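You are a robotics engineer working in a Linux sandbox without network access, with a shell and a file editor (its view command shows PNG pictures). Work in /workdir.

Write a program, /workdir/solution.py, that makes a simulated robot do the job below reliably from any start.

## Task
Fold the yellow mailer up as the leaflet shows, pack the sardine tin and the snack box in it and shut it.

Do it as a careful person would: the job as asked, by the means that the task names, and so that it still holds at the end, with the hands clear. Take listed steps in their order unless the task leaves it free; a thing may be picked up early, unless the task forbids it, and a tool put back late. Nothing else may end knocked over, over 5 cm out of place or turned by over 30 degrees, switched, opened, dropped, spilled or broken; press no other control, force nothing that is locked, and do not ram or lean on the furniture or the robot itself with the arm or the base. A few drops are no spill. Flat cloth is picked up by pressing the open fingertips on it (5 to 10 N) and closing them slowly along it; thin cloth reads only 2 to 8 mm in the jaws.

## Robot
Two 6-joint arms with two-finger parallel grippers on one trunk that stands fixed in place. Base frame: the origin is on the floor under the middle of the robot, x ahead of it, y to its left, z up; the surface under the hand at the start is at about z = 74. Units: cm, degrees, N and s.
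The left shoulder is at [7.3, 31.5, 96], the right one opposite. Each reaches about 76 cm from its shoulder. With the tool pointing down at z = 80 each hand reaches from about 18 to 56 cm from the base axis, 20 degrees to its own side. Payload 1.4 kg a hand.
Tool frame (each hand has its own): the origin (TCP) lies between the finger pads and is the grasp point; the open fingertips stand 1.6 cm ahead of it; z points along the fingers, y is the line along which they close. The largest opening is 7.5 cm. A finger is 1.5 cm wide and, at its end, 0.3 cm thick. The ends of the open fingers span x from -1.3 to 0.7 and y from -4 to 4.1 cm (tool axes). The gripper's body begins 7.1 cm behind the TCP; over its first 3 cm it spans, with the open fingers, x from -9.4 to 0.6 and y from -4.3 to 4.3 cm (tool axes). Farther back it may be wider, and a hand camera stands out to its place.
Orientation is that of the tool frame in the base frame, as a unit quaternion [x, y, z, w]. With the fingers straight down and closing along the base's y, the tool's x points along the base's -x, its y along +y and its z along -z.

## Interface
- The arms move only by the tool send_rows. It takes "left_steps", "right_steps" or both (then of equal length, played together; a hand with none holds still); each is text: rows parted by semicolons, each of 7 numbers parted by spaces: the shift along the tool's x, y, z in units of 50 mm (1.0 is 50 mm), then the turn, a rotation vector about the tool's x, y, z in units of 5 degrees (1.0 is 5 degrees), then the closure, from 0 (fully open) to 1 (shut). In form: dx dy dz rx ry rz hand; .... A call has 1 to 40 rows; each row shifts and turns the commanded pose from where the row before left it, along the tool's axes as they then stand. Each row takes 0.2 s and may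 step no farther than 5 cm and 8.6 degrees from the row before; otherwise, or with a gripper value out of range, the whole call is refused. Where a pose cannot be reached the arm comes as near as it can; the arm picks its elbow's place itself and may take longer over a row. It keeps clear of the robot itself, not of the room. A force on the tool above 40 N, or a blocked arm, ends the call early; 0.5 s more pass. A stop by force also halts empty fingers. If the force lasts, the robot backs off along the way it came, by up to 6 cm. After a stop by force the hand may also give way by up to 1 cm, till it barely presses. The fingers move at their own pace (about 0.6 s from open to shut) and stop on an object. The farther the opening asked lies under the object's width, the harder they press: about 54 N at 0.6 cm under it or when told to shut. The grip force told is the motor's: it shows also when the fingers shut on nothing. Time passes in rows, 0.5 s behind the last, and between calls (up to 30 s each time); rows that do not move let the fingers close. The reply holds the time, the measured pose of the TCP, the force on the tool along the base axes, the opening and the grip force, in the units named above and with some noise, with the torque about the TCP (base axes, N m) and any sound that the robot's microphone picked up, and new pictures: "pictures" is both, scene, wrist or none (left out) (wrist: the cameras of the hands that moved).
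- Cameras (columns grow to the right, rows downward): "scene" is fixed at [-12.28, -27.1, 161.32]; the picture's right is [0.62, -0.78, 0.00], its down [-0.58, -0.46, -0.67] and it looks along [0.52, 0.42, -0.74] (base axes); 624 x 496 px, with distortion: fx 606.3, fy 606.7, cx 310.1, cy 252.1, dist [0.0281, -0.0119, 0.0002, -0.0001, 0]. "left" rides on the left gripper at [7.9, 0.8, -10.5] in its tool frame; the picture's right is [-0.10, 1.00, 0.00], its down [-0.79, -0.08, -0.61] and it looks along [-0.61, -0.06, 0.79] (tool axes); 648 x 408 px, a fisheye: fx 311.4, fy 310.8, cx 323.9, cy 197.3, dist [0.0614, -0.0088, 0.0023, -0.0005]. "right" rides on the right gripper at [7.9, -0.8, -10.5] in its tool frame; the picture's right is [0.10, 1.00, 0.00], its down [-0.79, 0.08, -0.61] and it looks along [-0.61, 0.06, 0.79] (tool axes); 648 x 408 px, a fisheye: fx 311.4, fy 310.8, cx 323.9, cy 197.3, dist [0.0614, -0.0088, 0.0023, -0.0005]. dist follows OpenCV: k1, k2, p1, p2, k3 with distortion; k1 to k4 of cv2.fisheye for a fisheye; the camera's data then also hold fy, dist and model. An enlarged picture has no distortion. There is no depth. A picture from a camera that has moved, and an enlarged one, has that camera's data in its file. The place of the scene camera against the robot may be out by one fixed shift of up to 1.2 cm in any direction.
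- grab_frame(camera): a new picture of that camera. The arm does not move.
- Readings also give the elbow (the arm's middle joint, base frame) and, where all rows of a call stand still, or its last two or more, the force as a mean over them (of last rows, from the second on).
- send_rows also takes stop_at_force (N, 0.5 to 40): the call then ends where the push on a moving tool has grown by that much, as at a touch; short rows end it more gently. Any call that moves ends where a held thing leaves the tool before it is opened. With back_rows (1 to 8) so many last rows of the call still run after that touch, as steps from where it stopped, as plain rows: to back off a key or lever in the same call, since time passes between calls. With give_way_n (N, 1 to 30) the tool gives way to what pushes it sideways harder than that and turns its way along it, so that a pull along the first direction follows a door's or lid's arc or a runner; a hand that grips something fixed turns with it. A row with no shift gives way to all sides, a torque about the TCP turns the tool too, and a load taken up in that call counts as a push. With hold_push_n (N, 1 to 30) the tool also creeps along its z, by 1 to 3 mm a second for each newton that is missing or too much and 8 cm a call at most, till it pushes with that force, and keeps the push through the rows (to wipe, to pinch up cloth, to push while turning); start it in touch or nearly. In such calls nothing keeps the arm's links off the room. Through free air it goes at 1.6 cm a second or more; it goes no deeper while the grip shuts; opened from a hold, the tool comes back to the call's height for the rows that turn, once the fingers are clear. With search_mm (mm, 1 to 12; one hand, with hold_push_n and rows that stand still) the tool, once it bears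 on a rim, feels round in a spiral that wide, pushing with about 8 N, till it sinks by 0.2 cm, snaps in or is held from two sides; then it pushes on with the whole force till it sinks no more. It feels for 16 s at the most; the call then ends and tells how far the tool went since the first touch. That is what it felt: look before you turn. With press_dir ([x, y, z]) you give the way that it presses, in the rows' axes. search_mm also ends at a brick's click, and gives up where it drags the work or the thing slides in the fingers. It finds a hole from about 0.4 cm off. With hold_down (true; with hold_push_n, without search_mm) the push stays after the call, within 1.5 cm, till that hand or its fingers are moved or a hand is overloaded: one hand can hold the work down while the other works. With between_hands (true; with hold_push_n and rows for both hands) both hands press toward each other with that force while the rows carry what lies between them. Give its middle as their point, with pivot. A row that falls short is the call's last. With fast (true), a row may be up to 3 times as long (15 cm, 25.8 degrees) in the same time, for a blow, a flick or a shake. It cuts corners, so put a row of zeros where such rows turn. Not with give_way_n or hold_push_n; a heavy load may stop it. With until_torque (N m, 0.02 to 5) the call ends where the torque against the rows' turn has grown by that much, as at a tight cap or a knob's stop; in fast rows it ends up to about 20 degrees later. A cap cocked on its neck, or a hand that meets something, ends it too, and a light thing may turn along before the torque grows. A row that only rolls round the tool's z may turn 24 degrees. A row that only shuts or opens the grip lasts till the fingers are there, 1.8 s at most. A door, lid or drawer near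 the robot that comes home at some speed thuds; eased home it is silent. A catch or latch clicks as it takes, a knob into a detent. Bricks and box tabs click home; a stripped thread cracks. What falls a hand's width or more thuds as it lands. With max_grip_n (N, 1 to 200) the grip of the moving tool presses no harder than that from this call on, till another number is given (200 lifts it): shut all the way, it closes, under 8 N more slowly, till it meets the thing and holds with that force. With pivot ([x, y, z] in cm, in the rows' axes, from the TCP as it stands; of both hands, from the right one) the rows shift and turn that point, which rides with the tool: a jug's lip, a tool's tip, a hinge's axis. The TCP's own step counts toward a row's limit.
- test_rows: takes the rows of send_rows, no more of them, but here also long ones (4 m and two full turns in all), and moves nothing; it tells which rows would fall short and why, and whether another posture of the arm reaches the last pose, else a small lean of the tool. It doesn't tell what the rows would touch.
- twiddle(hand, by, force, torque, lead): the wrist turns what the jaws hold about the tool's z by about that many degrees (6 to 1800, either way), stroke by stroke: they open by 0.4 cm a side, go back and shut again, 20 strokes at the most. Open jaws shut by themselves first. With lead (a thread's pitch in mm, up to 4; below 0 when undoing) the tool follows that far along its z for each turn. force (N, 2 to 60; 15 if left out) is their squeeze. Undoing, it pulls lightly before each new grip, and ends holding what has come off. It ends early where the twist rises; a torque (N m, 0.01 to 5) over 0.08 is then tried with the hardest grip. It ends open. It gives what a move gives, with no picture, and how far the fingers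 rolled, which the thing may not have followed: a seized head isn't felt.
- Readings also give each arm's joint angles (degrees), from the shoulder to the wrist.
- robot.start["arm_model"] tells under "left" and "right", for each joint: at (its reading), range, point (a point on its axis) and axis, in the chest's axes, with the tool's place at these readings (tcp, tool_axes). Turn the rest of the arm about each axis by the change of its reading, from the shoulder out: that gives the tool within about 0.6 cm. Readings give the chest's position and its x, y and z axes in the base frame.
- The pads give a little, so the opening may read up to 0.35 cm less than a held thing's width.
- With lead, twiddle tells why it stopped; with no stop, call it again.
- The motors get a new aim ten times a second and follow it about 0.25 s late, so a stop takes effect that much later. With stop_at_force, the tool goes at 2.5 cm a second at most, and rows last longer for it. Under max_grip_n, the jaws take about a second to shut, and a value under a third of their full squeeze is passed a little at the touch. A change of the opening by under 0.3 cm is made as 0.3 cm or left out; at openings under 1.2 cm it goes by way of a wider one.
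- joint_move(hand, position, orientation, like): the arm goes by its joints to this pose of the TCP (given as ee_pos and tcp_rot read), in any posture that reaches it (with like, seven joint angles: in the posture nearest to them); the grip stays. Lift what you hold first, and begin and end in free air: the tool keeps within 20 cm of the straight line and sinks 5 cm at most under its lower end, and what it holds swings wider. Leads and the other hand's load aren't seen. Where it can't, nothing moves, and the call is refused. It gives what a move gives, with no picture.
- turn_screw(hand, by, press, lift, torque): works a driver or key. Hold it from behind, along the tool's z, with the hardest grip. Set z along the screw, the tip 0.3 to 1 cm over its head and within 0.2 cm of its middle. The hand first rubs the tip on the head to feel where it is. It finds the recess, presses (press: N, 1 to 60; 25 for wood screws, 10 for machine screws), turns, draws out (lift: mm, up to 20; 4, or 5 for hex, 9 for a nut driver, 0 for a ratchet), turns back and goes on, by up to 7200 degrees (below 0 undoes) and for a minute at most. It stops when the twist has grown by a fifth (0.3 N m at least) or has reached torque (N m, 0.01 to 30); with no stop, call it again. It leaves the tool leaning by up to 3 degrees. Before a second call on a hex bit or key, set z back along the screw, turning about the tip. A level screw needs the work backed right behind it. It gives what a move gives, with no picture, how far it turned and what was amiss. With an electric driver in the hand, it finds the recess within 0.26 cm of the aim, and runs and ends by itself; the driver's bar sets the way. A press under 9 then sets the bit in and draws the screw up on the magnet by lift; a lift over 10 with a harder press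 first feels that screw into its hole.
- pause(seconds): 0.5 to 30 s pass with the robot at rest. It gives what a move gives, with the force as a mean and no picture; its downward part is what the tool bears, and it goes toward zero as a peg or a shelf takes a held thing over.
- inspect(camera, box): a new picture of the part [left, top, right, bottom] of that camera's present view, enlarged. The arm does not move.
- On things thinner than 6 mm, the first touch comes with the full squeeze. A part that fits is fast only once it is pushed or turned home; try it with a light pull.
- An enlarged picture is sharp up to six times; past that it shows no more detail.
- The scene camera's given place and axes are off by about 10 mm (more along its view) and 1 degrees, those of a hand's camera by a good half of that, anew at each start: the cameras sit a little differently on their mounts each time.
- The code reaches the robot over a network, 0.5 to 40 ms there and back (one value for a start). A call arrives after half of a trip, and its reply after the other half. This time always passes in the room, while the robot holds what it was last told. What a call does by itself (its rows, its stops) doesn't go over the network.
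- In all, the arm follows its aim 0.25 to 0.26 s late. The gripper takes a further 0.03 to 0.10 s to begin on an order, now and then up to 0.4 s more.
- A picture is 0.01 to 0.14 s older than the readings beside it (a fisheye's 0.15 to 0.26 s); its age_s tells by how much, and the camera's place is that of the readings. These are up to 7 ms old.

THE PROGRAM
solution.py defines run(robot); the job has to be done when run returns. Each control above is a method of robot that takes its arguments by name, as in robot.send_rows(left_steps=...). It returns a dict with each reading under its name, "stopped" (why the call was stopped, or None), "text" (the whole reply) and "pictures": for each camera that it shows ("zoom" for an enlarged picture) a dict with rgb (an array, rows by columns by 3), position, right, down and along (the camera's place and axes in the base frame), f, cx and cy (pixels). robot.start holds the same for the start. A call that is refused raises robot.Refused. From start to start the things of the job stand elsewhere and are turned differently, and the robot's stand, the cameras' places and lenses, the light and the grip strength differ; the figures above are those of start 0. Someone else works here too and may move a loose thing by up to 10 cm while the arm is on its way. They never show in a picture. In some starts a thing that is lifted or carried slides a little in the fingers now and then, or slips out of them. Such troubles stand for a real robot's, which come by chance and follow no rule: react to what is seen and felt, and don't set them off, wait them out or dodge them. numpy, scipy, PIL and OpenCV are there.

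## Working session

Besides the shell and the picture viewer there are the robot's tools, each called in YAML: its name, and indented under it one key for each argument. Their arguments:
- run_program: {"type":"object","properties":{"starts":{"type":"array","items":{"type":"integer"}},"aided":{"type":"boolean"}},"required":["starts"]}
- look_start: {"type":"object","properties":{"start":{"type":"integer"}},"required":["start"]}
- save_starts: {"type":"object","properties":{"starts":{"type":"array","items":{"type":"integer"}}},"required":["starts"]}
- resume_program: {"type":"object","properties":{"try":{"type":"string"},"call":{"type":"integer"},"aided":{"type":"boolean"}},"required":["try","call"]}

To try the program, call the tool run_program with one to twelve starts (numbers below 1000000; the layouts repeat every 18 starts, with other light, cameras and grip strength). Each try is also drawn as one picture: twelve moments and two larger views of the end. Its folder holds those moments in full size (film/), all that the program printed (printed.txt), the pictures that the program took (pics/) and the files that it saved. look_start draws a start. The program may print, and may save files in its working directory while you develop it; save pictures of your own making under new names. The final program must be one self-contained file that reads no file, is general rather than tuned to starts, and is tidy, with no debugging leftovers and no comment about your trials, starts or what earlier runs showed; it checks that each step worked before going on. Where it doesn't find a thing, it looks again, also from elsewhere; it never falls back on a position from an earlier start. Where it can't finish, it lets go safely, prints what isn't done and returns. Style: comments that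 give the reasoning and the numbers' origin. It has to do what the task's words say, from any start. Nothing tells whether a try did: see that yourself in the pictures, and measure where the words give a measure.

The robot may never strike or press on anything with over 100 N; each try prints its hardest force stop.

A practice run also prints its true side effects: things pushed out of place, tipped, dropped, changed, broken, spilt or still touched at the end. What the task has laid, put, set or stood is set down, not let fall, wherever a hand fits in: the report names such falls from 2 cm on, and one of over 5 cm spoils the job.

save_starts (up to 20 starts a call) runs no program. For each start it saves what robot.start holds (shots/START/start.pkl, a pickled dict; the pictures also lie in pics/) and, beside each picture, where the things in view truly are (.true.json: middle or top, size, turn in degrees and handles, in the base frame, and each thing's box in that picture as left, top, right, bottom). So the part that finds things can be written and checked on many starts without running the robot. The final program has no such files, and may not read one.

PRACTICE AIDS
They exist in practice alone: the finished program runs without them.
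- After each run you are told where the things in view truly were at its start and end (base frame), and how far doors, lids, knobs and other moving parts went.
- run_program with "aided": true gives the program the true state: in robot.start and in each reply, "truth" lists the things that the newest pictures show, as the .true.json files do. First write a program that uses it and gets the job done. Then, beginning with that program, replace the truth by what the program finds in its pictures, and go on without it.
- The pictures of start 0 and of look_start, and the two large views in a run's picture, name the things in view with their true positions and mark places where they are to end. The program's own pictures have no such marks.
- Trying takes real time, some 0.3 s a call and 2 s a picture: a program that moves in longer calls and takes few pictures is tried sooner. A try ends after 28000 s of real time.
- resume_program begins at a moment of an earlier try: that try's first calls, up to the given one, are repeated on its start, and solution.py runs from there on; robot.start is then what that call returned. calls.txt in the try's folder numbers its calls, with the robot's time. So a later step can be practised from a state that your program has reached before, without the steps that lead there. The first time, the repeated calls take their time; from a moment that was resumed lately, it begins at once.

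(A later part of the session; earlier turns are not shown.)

```bash
cd /workdir; wc -l src/*.py; cat solution.py; cat dev/exp.py; cat dev/h.py
```

```text
  325 src/p1_base.py
   55 src/p2_box.py
  291 src/p3_vision.py
  199 src/p4_ways.py
  800 src/p5_job.py
 1670 total
import sys,importlib,traceback
sys.path.insert(0,'/workdir/dev')
def run(robot):
    for m in('sol','h','exp'): sys.modules.pop(m,None)
    import exp
    try: exp.run(robot)
    except Exception: open('log.txt','a').write(traceback.format_exc()[-900:])
from h import *
def run(robot):
    Dev(robot).run()
"""harness: logging, truth, save/resume"""
import sol,pickle,sys,time,os
from sol import *
np.set_printoptions(suppress=True,precision=2,linewidth=220)
AB={'front wall':'FW','back wall':'BW','lid':'L','tuck flap':'T'}
for s_ in('left','right'):
    for n_,k_ in(('front ear','FE'),('back ear','BE'),('outer wall','O'),('wall top','P'),('inner wall','I'),('lid wing','W')): AB[f'{s_} {n_}']=s_[0]+k_
class Dev(Job):
    quiet=False
    def __init__(s,robot,load=None):
        s.f=open('log.txt','w');s.n=0;s.truth={};s.now={};s.note(robot.start);s.start=int(os.getcwd().split('start')[-1])
        if load:
            s.robot,s.reply,s.clicks=robot,robot.start,0
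            vars(s).update(pickle.load(open(f'/workdir/runs/{load[0]:03d}_start{s.start}/{load[1]}.state','rb')));s.note(robot.start)
            for a in s.arms: a.update(robot.start)
        else: super().__init__(robot)
    def save(s,name):
        pickle.dump({k:v for k,v in {**vars(s),'views':[]}.items() if k not in('robot','reply','f','start')},open(f'{name}.state','wb'));s.log('SAVED',name,s.n)
    def run(s,first=0,last=99):
        for i,(name,f,*a) in enumerate(s.steps()):
            if first<=i<=last:
                s.save(i)
                if not s.attempt(name,f,*a): s.log('GAVE UP',name);break
                if 'pack' in name: s.log('SHOWN',round(s.shown))
        else: s.save(min(last,i)+1);s.log('DONE')
        if last==99:
            for a in s.arms: s.withdraw(a)
            s.look_from_scene();s.log('END',' '.join(f"{AB.get(n,n)}{t['now']:.0f}" for n,t in sorted(s.truth.items()) if 'now' in t and abs(t['now']-90)>2.5),'t',round(s.reply['time']))
    def attempt(s,name,f,*a):
        def g(*a):
            try: f(*a)
            except Trouble as e:
                import traceback;s.log('TROUBLE',name,'|',str(e)[:110],[f'{t.name}:{t.lineno}' for t in traceback.extract_tb(e.__traceback__)[1:3]]);raise
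        return super().attempt(name,g,*a)
    def log(s,*a): print(*a,file=s.f,flush=True)
    def note(s,r):
        if 'truth' in r: s.now={t['name'].replace('yellow mailer ',''):t for t in r['truth']};s.truth.update(s.now)
    def call(s,control,**k):
        r=super().call(control,**k);s.n+=1;s.note(r)
        x=[l for l in r['text'].split('\n') if l and not l.startswith(('time','left_','right_','chest','left joints','right joints','stops so far','stopped in','picture','taken','left:','right:','scene:','zoom:'))]
        s.extra=getattr(s,'extra',[])+([r['stopped']] if r.get('stopped') else [])+[l[:150] for l in x];return r
    def truebox(s):
        t=s.truth['yellow mailer'];return s.gauge@flat(*t['centre'][:2],t['yaw']+90)
    def state(s):
        o=' '.join(f"{AB.get(n,n)}{t['now']:.0f}" for n,t in sorted(s.now.items()) if 'now' in t and abs(t['now'])>1.5 and not(n[0] in'lr' and n!='lid' and abs(t['now']-90)<2.6))
        t=s.now.get('yellow mailer')
        if t and s.box is not None:
            D=inv(s.box)@s.truebox();o+=f" dM({D[0,3]:.1f},{D[1,3]:.1f},{heading(D):.0f})"+(f"t{t['tilt']}" if t['tilt'] else '')
        for n in('sardine tin','snack box'):
            if n in s.now:
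                c=np.array(s.now[n]['centre']);k='_'+n
                if length(c-getattr(s,k,c*0))>1: o+=f" {n[:3]}{c.round(1).tolist()},{s.now[n]['yaw']:.0f}";setattr(s,k,c)
        return o
    def move(s,plan,**k):
        try: return super().move(plan,**k)
        finally:
            f=sys._getframe(1)
            while f.f_code.co_name in('go','fly','travel','move','settle','jaws','reach'): f=f.f_back
            if f.f_code.co_name!='look': s.show(f'{f.f_code.co_name}:{f.f_lineno}',plan)
    def jaws(s,arm,*a):
        super().jaws(arm,*a);s.show('jaws',[arm])
    def show(s,tag,arms=()):
        o='';B=s.box if s.box is not None else np.eye(4)
        for a in arms:
            p=apply(inv(B)@a.true(),a.aim.pt);e=p-apply(inv(B),a.aim.point);F=B[:3,:3].T@s.reply[a.name+'_force']
            o+=f" {a.name[0].upper()}({p[0]:.1f},{p[1]:.1f},{p[2]:.1f})"+(f"e({e[0]:.1f},{e[1]:.1f},{e[2]:.1f})" if length(e)>.35 else '')+(f"F({F[0]:.0f},{F[1]:.0f},{F[2]:.0f})" if length(F)>5 else '')+f" o{a.opening}"
        s.log(f"#{s.n} {tag} t{s.reply['time']:.0f}{o} | {s.state()}",*s.extra);s.extra=[]
    def look(s,arm):
        v=super().look(arm);pickle.dump(dict(lens=v.lens,camera=v.camera,box=s.box,truth=s.truth,q=arm.q,angles=s.angles,gauge=s.gauge,tag=sys._getframe(1).f_code.co_name),open(f'v{s.n:03d}_{arm.name[0]}.pkl','wb'));return v
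    def snap(s,name,c=(0,0,3),half=25):
        v=s.look_from_scene();p=apply(s.box,c);u=v.project(p);k=half*v.lens['f']/length(p-v.camera[:3,3])
        r=s.call('inspect',camera='scene',box=[int(b) for b in(max(0,u[0]-k),max(0,u[1]-k*.8),min(624,u[0]+k),min(496,u[1]+k*.8))]);cv2.imwrite(f's{s.n:03d}_{name}.png',r['pictures']['zoom']['rgb'][:,:,::-1])
    def cam(s,arm,name):
        v=s.look(arm);cv2.imwrite(f's{s.n:03d}_{name}.png',v.lens['rgb'][:,:,::-1]);return v
    def trueangles(s):
        M={'front wall':'front','back wall':'back','lid':'lid','tuck flap':'tuck'}
        for a in('left','right'):
            for n,k in(('front ear',)*2,('back ear',)*2,('outer wall','outer'),('wall top','top'),('inner wall','inner'),('lid wing','wing')): M[f'{a} {n}']=f'{a} {k}'
        return {M[n]:t['now'] for n,t in s.truth.items() if n in M}
    cheat=False;gauge=np.eye(4)
    def measure(s,view,loose):
        b0=s.box;A0=dict(s.angles);r=super().measure(view,loose)
        if 'yellow mailer' not in s.truth: return r
        T=s.trueangles();D=inv(s.truebox())@s.box;D0=inv(s.truebox())@b0
        s.log(f"  MEASURE err({D[0,3]:.2f},{D[1,3]:.2f},{heading(D):.1f}) prior({D0[0,3]:.1f},{D0[1,3]:.1f},{heading(D0):.0f})",*[f"{n} {A0[n]:.0f}>{s.angles[n]:.1f}/{T.get(n,-99):.1f}" for n in loose],s.fit.count,round(s.fit.share,2),'' if r else 'REJECTED')
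        if s.cheat:
            if length(D[:2,3])>.8 or abs(heading(D))>3: s.box=s.truebox();s.log('  CHEAT box')
            for n in loose:
                if n in T and abs(T[n]-s.angles[n])>4: s.angles[n]=T[n];s.log('  CHEAT',n)
        return r
    def survey(s,v):
        t=time.process_time();super().survey(v);s.gauge=np.eye(4);D=inv(s.truebox())@s.box if s.truth else np.eye(4)
        s.log('SURVEY',[sum(v.arm is a and bool(v.blank) for v in s.views) for a in s.arms],'rms',calibrate.rms.round(2),'err',D[:2,3],round(heading(D),1),'cpu',round(time.process_time()-t))
        if s.truth: s.gauge=s.box@inv(s.truebox())@s.gauge
    def measure_room(s):
        super().measure_room();s.log('ROOM',{k:int(v) for k,v in s.room.items()});pickle.dump(([(v.lens,v.camera) for v in s.views],s.box,s.items,s.truth,s.free),open('room.pkl','wb'))
```

```bash
cd /workdir; cat src/p1_base.py src/p2_box.py
```

```text
from collections import namedtuple
from contextlib import suppress
from itertools import product

import cv2
import numpy as np
from scipy.ndimage import map_coordinates
from scipy.optimize import least_squares
from scipy.spatial.transform import Rotation

TABLE = 74.0


class Trouble(Exception):
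    """A step did not turn out as it should."""


# ---------------------------------------------------------------- poses (cm, degrees)

def sind(a):
    return np.sin(np.radians(a))


def cosd(a):
    return np.cos(np.radians(a))


def rot(x=0.0, y=0.0, z=0.0):
    return cv2.Rodrigues(np.radians([x, y, z]))[0]


def rotvec(R):
    return Rotation.from_matrix(R[:3, :3]).as_rotvec(degrees=True)


def pose(p=(0, 0, 0), R=np.eye(3)):
    T = np.eye(4)
    T[:3, :3], T[:3, 3] = R, p
    return T


def inv(T):
    return pose(-T[:3, :3].T @ T[:3, 3], T[:3, :3].T)


def apply(T, points):
    return np.asarray(points, float) @ T[:3, :3].T + T[:3, 3]


def twist(x):
    return pose(x[:3], rot(*x[3:]))


def flat(x, y, heading, z=TABLE):
    return pose([x, y, z], rot(z=heading))


def heading(T):
    return np.degrees(np.arctan2(T[1, 0], T[0, 0]))


def about(point, R):
    """The turn R about an axis through the point."""
    return pose(point, R) @ pose(-np.asarray(point, float))


def length(v):
    return np.linalg.norm(v, axis=-1)


# ---------------------------------------------------------------- the arms

TIP = np.array([0.1, 0, 1.6])           # middle of the fingers' ends, in the tool frame
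DOWN = np.diag([-1.0, 1, -1])           # fingers straight down, closing along y
MIRROR = np.diag([1.0, -1, 1, 1])

# Links as robot.start["arm_model"] shows them: yaw, shoulder, elbow, wrist pitch, wrist side, roll.
UPPER_ARM, FOREARM, WRIST, ELBOW_KINK = 26.4, 25.22, 7.4, 13.76
HAND = np.array([4.44, 0, 16.64])
# A joint's motor yields to a load (80 N m/rad in the arm, 10 in the wrist), in degrees per N m.
GIVE = np.degrees(1 / np.array([80, 80, 80, 10, 10, 10.0]))
# What the readings don't show, as expected value and spread: six joint offsets, the camera's
# seat, the arm's seat on the chest, and each joint's flex behind its motor in degrees per N m.
FIT_MEAN = np.r_[np.zeros(16), -1.4, 0, 0, 0.09, 0.08, 0.83, 1.5, 0.7]
FIT_SPREAD = np.r_[[1.5] * 6, [0.5] * 3, [0.9] * 3, [0.5] * 3, [0.7] * 3, 1e-3, 0.03, 0.04, 0.15, 0.3, 0.3]
# The joints' friction: so many degrees a joint stops short of its command.
FRICTION = np.array([0.12, 0.23, 0.22, 0.14, 0.15, 0.13])
MOST_TRIM = np.array([2.5, 2.5, 2.5, 7, 7, 5])          # degrees; about 8 N at the fingertips


def chain(sign, q):
    """Tool pose, and each joint's point and axis, at the joint angles q."""
    T, points, axes = pose([6, 30 * sign, 96]), [], []
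    for offset, k, angle in (((0, 0, 0), 2, q[0]), ((2, 0, 0), 1, q[1]), ((0, 0, UPPER_ARM), 1, q[2] - ELBOW_KINK),
                             ((0, 0, FOREARM), 1, q[3] + ELBOW_KINK), ((0, 0, WRIST), 0, -q[4]), ((0, 0, 0), 2, q[5])):
        link, i, j = pose(offset), (k + 1) % 3, (k + 2) % 3
        link[i, i] = link[j, j] = cosd(angle)
        link[j, i] = sind(angle)
        link[i, j] = -link[j, i]
        T = T @ link
        points.append(T[:3, 3])
        axes.append(T[:3, k] * (-1 if k == 0 else 1))
    return T @ pose(HAND), np.array(points), np.array(axes)


def joints(sign, T):
    """Joint angles (elbow up) for a tool pose, and the degrees left to the nearest limit."""
    x, z = T[:3, 0], T[:3, 2]
    wrist = apply(T, -HAND) - [6, 30 * sign, 96]
    yaw = np.arctan2(wrist[1], wrist[0])
    ahead, aside = np.array([np.cos(yaw), np.sin(yaw), 0]), np.array([-np.sin(yaw), np.cos(yaw), 0])
    pitch = np.arctan2(z @ ahead, z[2]) % (2 * np.pi)
    r, h = wrist @ ahead - 2 - WRIST * np.sin(pitch), wrist[2] - WRIST * np.cos(pitch)
    span = np.hypot(r, h)
    elbow = np.arccos(np.clip((span ** 2 - UPPER_ARM ** 2 - FOREARM ** 2) / (2 * UPPER_ARM * FOREARM), -1, 1))
    shoulder = np.arctan2(r, h) - np.arctan2(FOREARM * np.sin(elbow), UPPER_ARM + FOREARM * np.cos(elbow))
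    x0 = ahead * np.cos(pitch) - [0, 0, np.sin(pitch)]
    q = np.degrees([yaw, shoulder, elbow, pitch - shoulder - elbow, np.arcsin(np.clip(z @ aside, -1, 1)),
                    np.arctan2(x @ np.cross(z, x0), x @ x0)]) + [0, 0, ELBOW_KINK, -ELBOW_KINK, 0, 0]
    return q, min(88 - abs(q[3]), 88 - abs(q[4]), 118 - abs(q[5]), 175 - q[2], 118 - q[1], 88 + q[1],
                  (UPPER_ARM + FOREARM - span) * 10)


def weight_torques(T, points, axes):
    """The arm's own weight at each joint (N m), less its usual value, which the offsets take up."""
    centres = np.r_[(points[1:4] + points[2:5]) / 2, [apply(T, [-4, 0, -11])]]
    carried = np.array([1.2, 0.9, 0.45, 0.8]) * (np.array([1, 2, 3, 5]) >= np.arange(6)[:, None])   # kg
    lever = carried @ centres - carried.sum(1)[:, None] * points
    return 0.098 * (lever[:, 0] * axes[:, 1] - lever[:, 1] * axes[:, 0]) - [0, 11, 6, 0, 0, 0]


class Way:
    """A pose of the tool, with the jaws' gap and the force that the tool is to exert at its point pt."""

    def __init__(self, T, gap=None, force=(0, 0, 0), pt=TIP, torque=(0, 0, 0)):
        self.T, self.gap = T, gap
        self.force, self.pt, self.torque = (np.array(v, float) for v in (force, pt, torque))

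    @property
    def point(self):
        return apply(self.T, self.pt)

    def but(self, **changes):
        return Way(**{**vars(self), **changes})

    def moved(self, frame):
        return Way(frame @ self.T, self.gap, frame[:3, :3] @ self.force, self.pt, frame[:3, :3] @ self.torque)

    def mirrored(self):
        m = np.array([1, -1, 1])
        return Way(MIRROR @ self.T @ MIRROR, self.gap, m * self.force, m * self.pt, -m * self.torque)

    def toward(self, goal, t):
        """Part way to the goal: its point goes straight while the tool turns evenly."""
        R = self.T[:3, :3] @ rot(*t * rotvec(inv(self.T) @ goal.T))
        mix = [a + t * (b - a) for a, b in ((apply(self.T, goal.pt), goal.point), (self.force, goal.force),
                                            (self.torque, goal.torque), (self.gap, goal.gap), (self.pt, goal.pt))]
        return Way(pose(mix[0] - R @ goal.pt, R), mix[3], mix[1], mix[4], mix[2])


def way(point, R, gap=None, force=(0, 0, 0), pt=TIP):
    """The tool turned by R with its point pt at the given point."""
    return Way(pose(np.asarray(point, float) - R @ np.asarray(pt, float), R), gap, force, pt)


class Arm:
    """What is known of one arm. Poses are true ones, except 'read' and 'command'."""

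    def __init__(self, name, reply):
        self.name, self.sign = name, 1 if name == "left" else -1
        self.fit = FIT_MEAN.copy()
        self.update(reply)
        self.mount = inv(self.read) @ camera_pose(reply["pictures"][name])
        self.rest_here(self.opening)

    def update(self, reply):
        self.read = pose(reply[self.name + "_ee_pos"], Rotation.from_quat(reply[self.name + "_tcp_rot"]).as_matrix())
        self.opening = reply[self.name + "_opening"]
        self.q = joints(self.sign, self.read)[0]

    def rest_here(self, gap):
        self.command, self.lead, self.trim = self.read, np.zeros(6), np.zeros(6)
        self.aim = Way(self.true(), gap)
        self.aim_q = self.q

    def refit(self, fit):
        self.fit = fit
        self.aim = self.aim.but(T=self.model(self.aim_q, weight_torques(*chain(self.sign, self.aim_q)), fit))

    def seat(self, fit):
        root = np.array([6, 30 * self.sign, 92])
        return pose(root) @ twist(fit[12:18]) @ pose(-root)

    def model(self, q, torques, fit):
        return self.seat(fit) @ chain(self.sign, q + fit[:6] + fit[18:] * torques)[0]

    def true(self):
        """Where the tool is. The wrist's lag behind its command tells the load that bends it further."""
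        lag = joints(self.sign, self.command)[0] - self.q - FRICTION * self.lead
        load = lag / GIVE * [0, 0, 0, 1, 1, 1]
        return self.model(self.q, weight_torques(*chain(self.sign, self.q)) - load, self.fit)

    def camera(self):
        return self.true() @ self.mount @ twist(self.fit[6:12])

    def margin(self, w):
        return joints(self.sign, inv(self.seat(self.fit)) @ w.T)[1]

    def correct(self, gain):
        """Trims the command by a share of what the tool lacks to its aim, and tells that in cm."""
        now, seat = self.true(), inv(self.seat(self.fit))
        lack = joints(self.sign, seat @ self.aim.T)[0] - joints(self.sign, seat @ now)[0]
        self.trim = np.clip(self.trim + gain * lack, -MOST_TRIM, MOST_TRIM)
        return max(length(apply(now, self.aim.pt) - self.aim.point), 0.15 * length(rotvec(inv(now) @ self.aim.T)))

    def readings_for(self, w):
        """The joints' readings when the tool is at w and exerts its force, and the load on each joint."""
        q = joints(self.sign, inv(self.seat(self.fit)) @ w.T)[0]
        T, points, axes = chain(self.sign, q)
        load = (axes * (np.cross(apply(T, w.pt) - points, w.force) / 100 + w.torque)).sum(1)
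        return q - self.fit[:6] - self.fit[18:] * (weight_torques(T, points, axes) - load), load

    def rows_to(self, w):
        """Rows that take the tool to w. The command leads by the load's give and by the friction."""
        q, load = self.readings_for(w)
        self.lead = np.clip(self.lead + (q - self.aim_q) / 0.3, -1, 1)
        goal = chain(self.sign, q + GIVE * load + FRICTION * self.lead + self.trim)[0]
        if joints(self.sign, goal)[1] < min(0.5, joints(self.sign, self.command)[1] - 0.3):
            raise Trouble(f"the {self.name} arm can't reach there")
        step = inv(self.command) @ goal
        self.command, self.aim, self.aim_q = goal, w, q
        return step


class Rig:
    """Both arms, moved together along lists of ways."""

    def __init__(self, robot):
        self.robot, self.reply, self.clicks = robot, robot.start, 0
        self.left, self.right = self.arms = [Arm(name, robot.start) for name in ("left", "right")]

    def call(self, control, **arguments):
        try:
            reply = getattr(self.robot, control)(**arguments)
        except self.robot.Refused as refusal:
            for arm in self.arms:
                arm.rest_here(arm.aim.gap)
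            raise Trouble(f"{control} was refused: {refusal}") from None
        self.clicks += reply["text"].count("click")
        if "left_ee_pos" in reply:
            self.reply = reply
            for arm in self.arms:
                arm.update(reply)
                # After a stop, or a row that fell short, the robot takes the pose that it has for the commanded one.
                if arm.name + "_steps" in arguments and (reply["stopped"] or "out of reach" in reply["text"]):
                    arm.rest_here(arm.aim.gap)
        return reply

    def move(self, plan, step=3.0, turn=6.0, still=0, **options):
        """plan: {arm: way or ways}, played together, at most step cm and turn degrees a row."""
        plan = {arm: ways if isinstance(ways, list) else [ways] for arm, ways in plan.items()}
        before = {arm: dict(vars(arm)) for arm in plan}
        rows = {arm: [] for arm in plan}
        try:
            for i in range(max(map(len, plan.values()))):
                self.add_leg({arm: ways[min(i, len(ways) - 1)] for arm, ways in plan.items()}, step, turn, rows)
        except Trouble:
            for arm in plan:
                vars(arm).update(before[arm])
            raise
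        for arm in plan:
            rows[arm] += [self.row(np.eye(4), arm.aim.gap)] * still
        for first in range(0, len(rows[arm]), 40):
            reply = self.call("send_rows", **{arm.name + "_steps": ";".join(text[first:first + 40])
                                              for arm, text in rows.items()}, **options)
            if reply["stopped"] or "out of reach" in reply["text"]:
                raise Trouble(reply["stopped"] or "an arm could not go on")

    def fly(self, arm, ways):
        """Fast, through free air: straight, or by the joints where a straight line would leave their ranges."""
        path, seat, shares = [arm.aim.but(force=[0, 0, 0], torque=[0, 0, 0])], arm.seat(arm.fit), np.arange(1, 8) / 8
        for w in ways if isinstance(ways, list) else [ways]:
            last, w = path[-1], w.but(gap=path[-1].gap if w.gap is None else w.gap)
            if min(arm.margin(last.toward(w, t)) for t in shares) < min(4, arm.margin(last), arm.margin(w)):
                a, b = (joints(arm.sign, inv(seat) @ v.T)[0] for v in (last, w))
                path += [Way(seat @ chain(arm.sign, a + t * (b - a))[0], w.gap) for t in shares]
            path.append(w)
        arm.trim = np.zeros(6)
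        self.move({arm: path[1:]}, step=4, turn=8)

    def settle(self, plan, tries=3, within=0.15, gain=0.7, **options):
        """As move, and then makes up for what friction and loads keep the tools short of their aims."""
        for _ in range(tries):
            self.move(plan, **options)
            plan = {arm: arm.aim for arm in plan}
            if max([arm.correct(gain) for arm in plan]) < within:
                break

    def jaws(self, arm, gap, force=200):
        """Opens or shuts the jaws, and waits till they stand still: under a light grip they are slow."""
        arm.aim = arm.aim.but(gap=gap)
        for _ in range(5):
            before = arm.opening
            self.call("send_rows", **{arm.name + "_steps": self.row(np.eye(4), gap)}, max_grip_n=force)
            if min(abs(arm.opening - before), abs(arm.opening - gap)) < 0.1:
                return

    def add_leg(self, goals, step, turn, rows):
        starts = {arm: arm.aim for arm in goals}
        goals = {arm: w if w.gap is not None else w.but(gap=arm.aim.gap) for arm, w in goals.items()}
        count = max(max(length(w.point - apply(starts[arm].T, w.pt)) / step,
                        length(rotvec(inv(starts[arm].T) @ w.T)) / turn) for arm, w in goals.items())
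        count = max(1, int(np.ceil(count - 1e-6)))
        for k in range(1, count + 1):
            steps = {arm: arm.rows_to(starts[arm].toward(w, k / count)) for arm, w in goals.items()}
            # A change of the lead may make a row too long (5 cm, 8.6 degrees): it is split.
            parts = 1 + int(max(max(length(D[:3, 3]) / 4.9, length(rotvec(D)) / 8.5) for D in steps.values()))
            for arm, D in steps.items():
                R = rot(*rotvec(D) / parts)
                rows[arm] += [self.row(pose(np.linalg.matrix_power(R.T, n) @ D[:3, 3] / parts, R), arm.aim.gap)
                              for n in range(parts)]

    @staticmethod
    def row(step, gap):
        return " ".join(f"{v:.6f}" for v in (*step[:3, 3] / 5, *rotvec(step) / 5, np.clip(1 - gap / 7.5, 0, 1)))


# ---------------------------------------------------------------- the mailer
# Its frame: origin under the middle of the floor, X toward the lid, Y to the left. The sizes
# are measured on the flat blank; a crease turns about the middle of the card's thickness.

CARD = 0.3
HALF_X, RIM, LID_CREASE, TUCK_CREASE = 6.15, 6.4, 12.44, 24.36


def symmetric(half):
    return half + [(x, -y) for x, y in half[::-1] if y]


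# name: (parent, a point of the crease, direction away from the crease, outline)
PANELS = {
    "floor": (None, (0, 0), (1, 0), symmetric([(-HALF_X, 10.32), (HALF_X, 10.32)])),
    "front": ("floor", (-HALF_X, 0), (-1, 0),
              symmetric([(-11.31, 0), (-11.45, 0.55), (-11.85, 0.95), (-12.4, 1.1), (-12.4, 10.03), (-HALF_X, 10.03)])),
    "back": ("floor", (HALF_X, 0), (1, 0), symmetric([(HALF_X, 10.03), (LID_CREASE, 10.03)])),
    "lid": ("back", (LID_CREASE, 0), (1, 0), symmetric([(LID_CREASE, 9.25), (TUCK_CREASE, 9.25)])),
    "tuck": ("lid", (TUCK_CREASE, 0), (1, 0),
             symmetric([(TUCK_CREASE, 8.76), (28.0, 8.75), (28.75, 8.57), (29.49, 8.09), (29.93, 7.4), (30.12, 6.65)])),
}
SIDE_PANELS = {
    "front ear": ("front", (-HALF_X, 10), [(-12.19, 10), (-11.96, 13.25), (-10.6, 15.71), (-6.85, 15.71),
                                           (-6.47, 15.35), (-6.47, 10)]),
    "back ear": ("back", (HALF_X, 10), [(6.47, 10), (6.47, 15.35), (6.85, 15.71), (10.66, 15.71), (12.04, 13.25),
                                        (12.25, 10)]),
    "outer": ("floor", (0, 10.32), [(-6.3, 10.32), (-6.3, 16.65), (6.3, 16.65), (6.3, 10.32)]),
    "top": ("outer", (0, 16.63), [(-5.87, 16.63), (-5.87, 17.31), (5.87, 17.31), (5.87, 16.63)]),
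    "inner": ("top", (0, 17.31), [(-5.87, 17.31), (-5.57, 23.37), (-4.55, 23.37), (-4.4, 23.75), (-2.1, 23.75),
                                  (-1.95, 23.37), (1.95, 23.37), (2.1, 23.75), (4.4, 23.75), (4.55, 23.37),
                                  (5.57, 23.37), (5.87, 17.31)]),
    "wing": ("lid", (LID_CREASE, 9.21), [(12.7, 9.21), (12.9, 10.15), (13.29, 11.03), (13.99, 11.91), (15.04, 12.86),
                                         (16.49, 13.85), (17.8, 14.59), (21.88, 14.59), (23.74, 9.21)]),
}
PANELS.update({f"{side} {name}": (f"{side} {parent}" if parent in SIDE_PANELS else parent, (x, sign * y), (0, sign),
                                  [(a, sign * b) for a, b in outline])
               for side, sign in (("left", 1), ("right", -1))
               for name, (parent, (x, y), outline) in SIDE_PANELS.items()})


def fold(angles):
    """For each panel, the motion that takes it from its place in the flat blank to its folded place."""
    placed = {None: np.eye(4)}
    for name, (parent, crease, (dx, dy), _) in PANELS.items():
        a = angles.get(name, 0)
        placed[name] = placed[parent] @ about([*crease, CARD / 2], rot(a * dy, -a * dx)) if a else placed[parent]
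    return placed


def on_panel(name, angles, x, y, off=0.0):
    """The point (x, y) of the flat blank when folded, off cm away from the panel's outer face."""
    return apply(fold(angles)[name], [x, y, -off])
```

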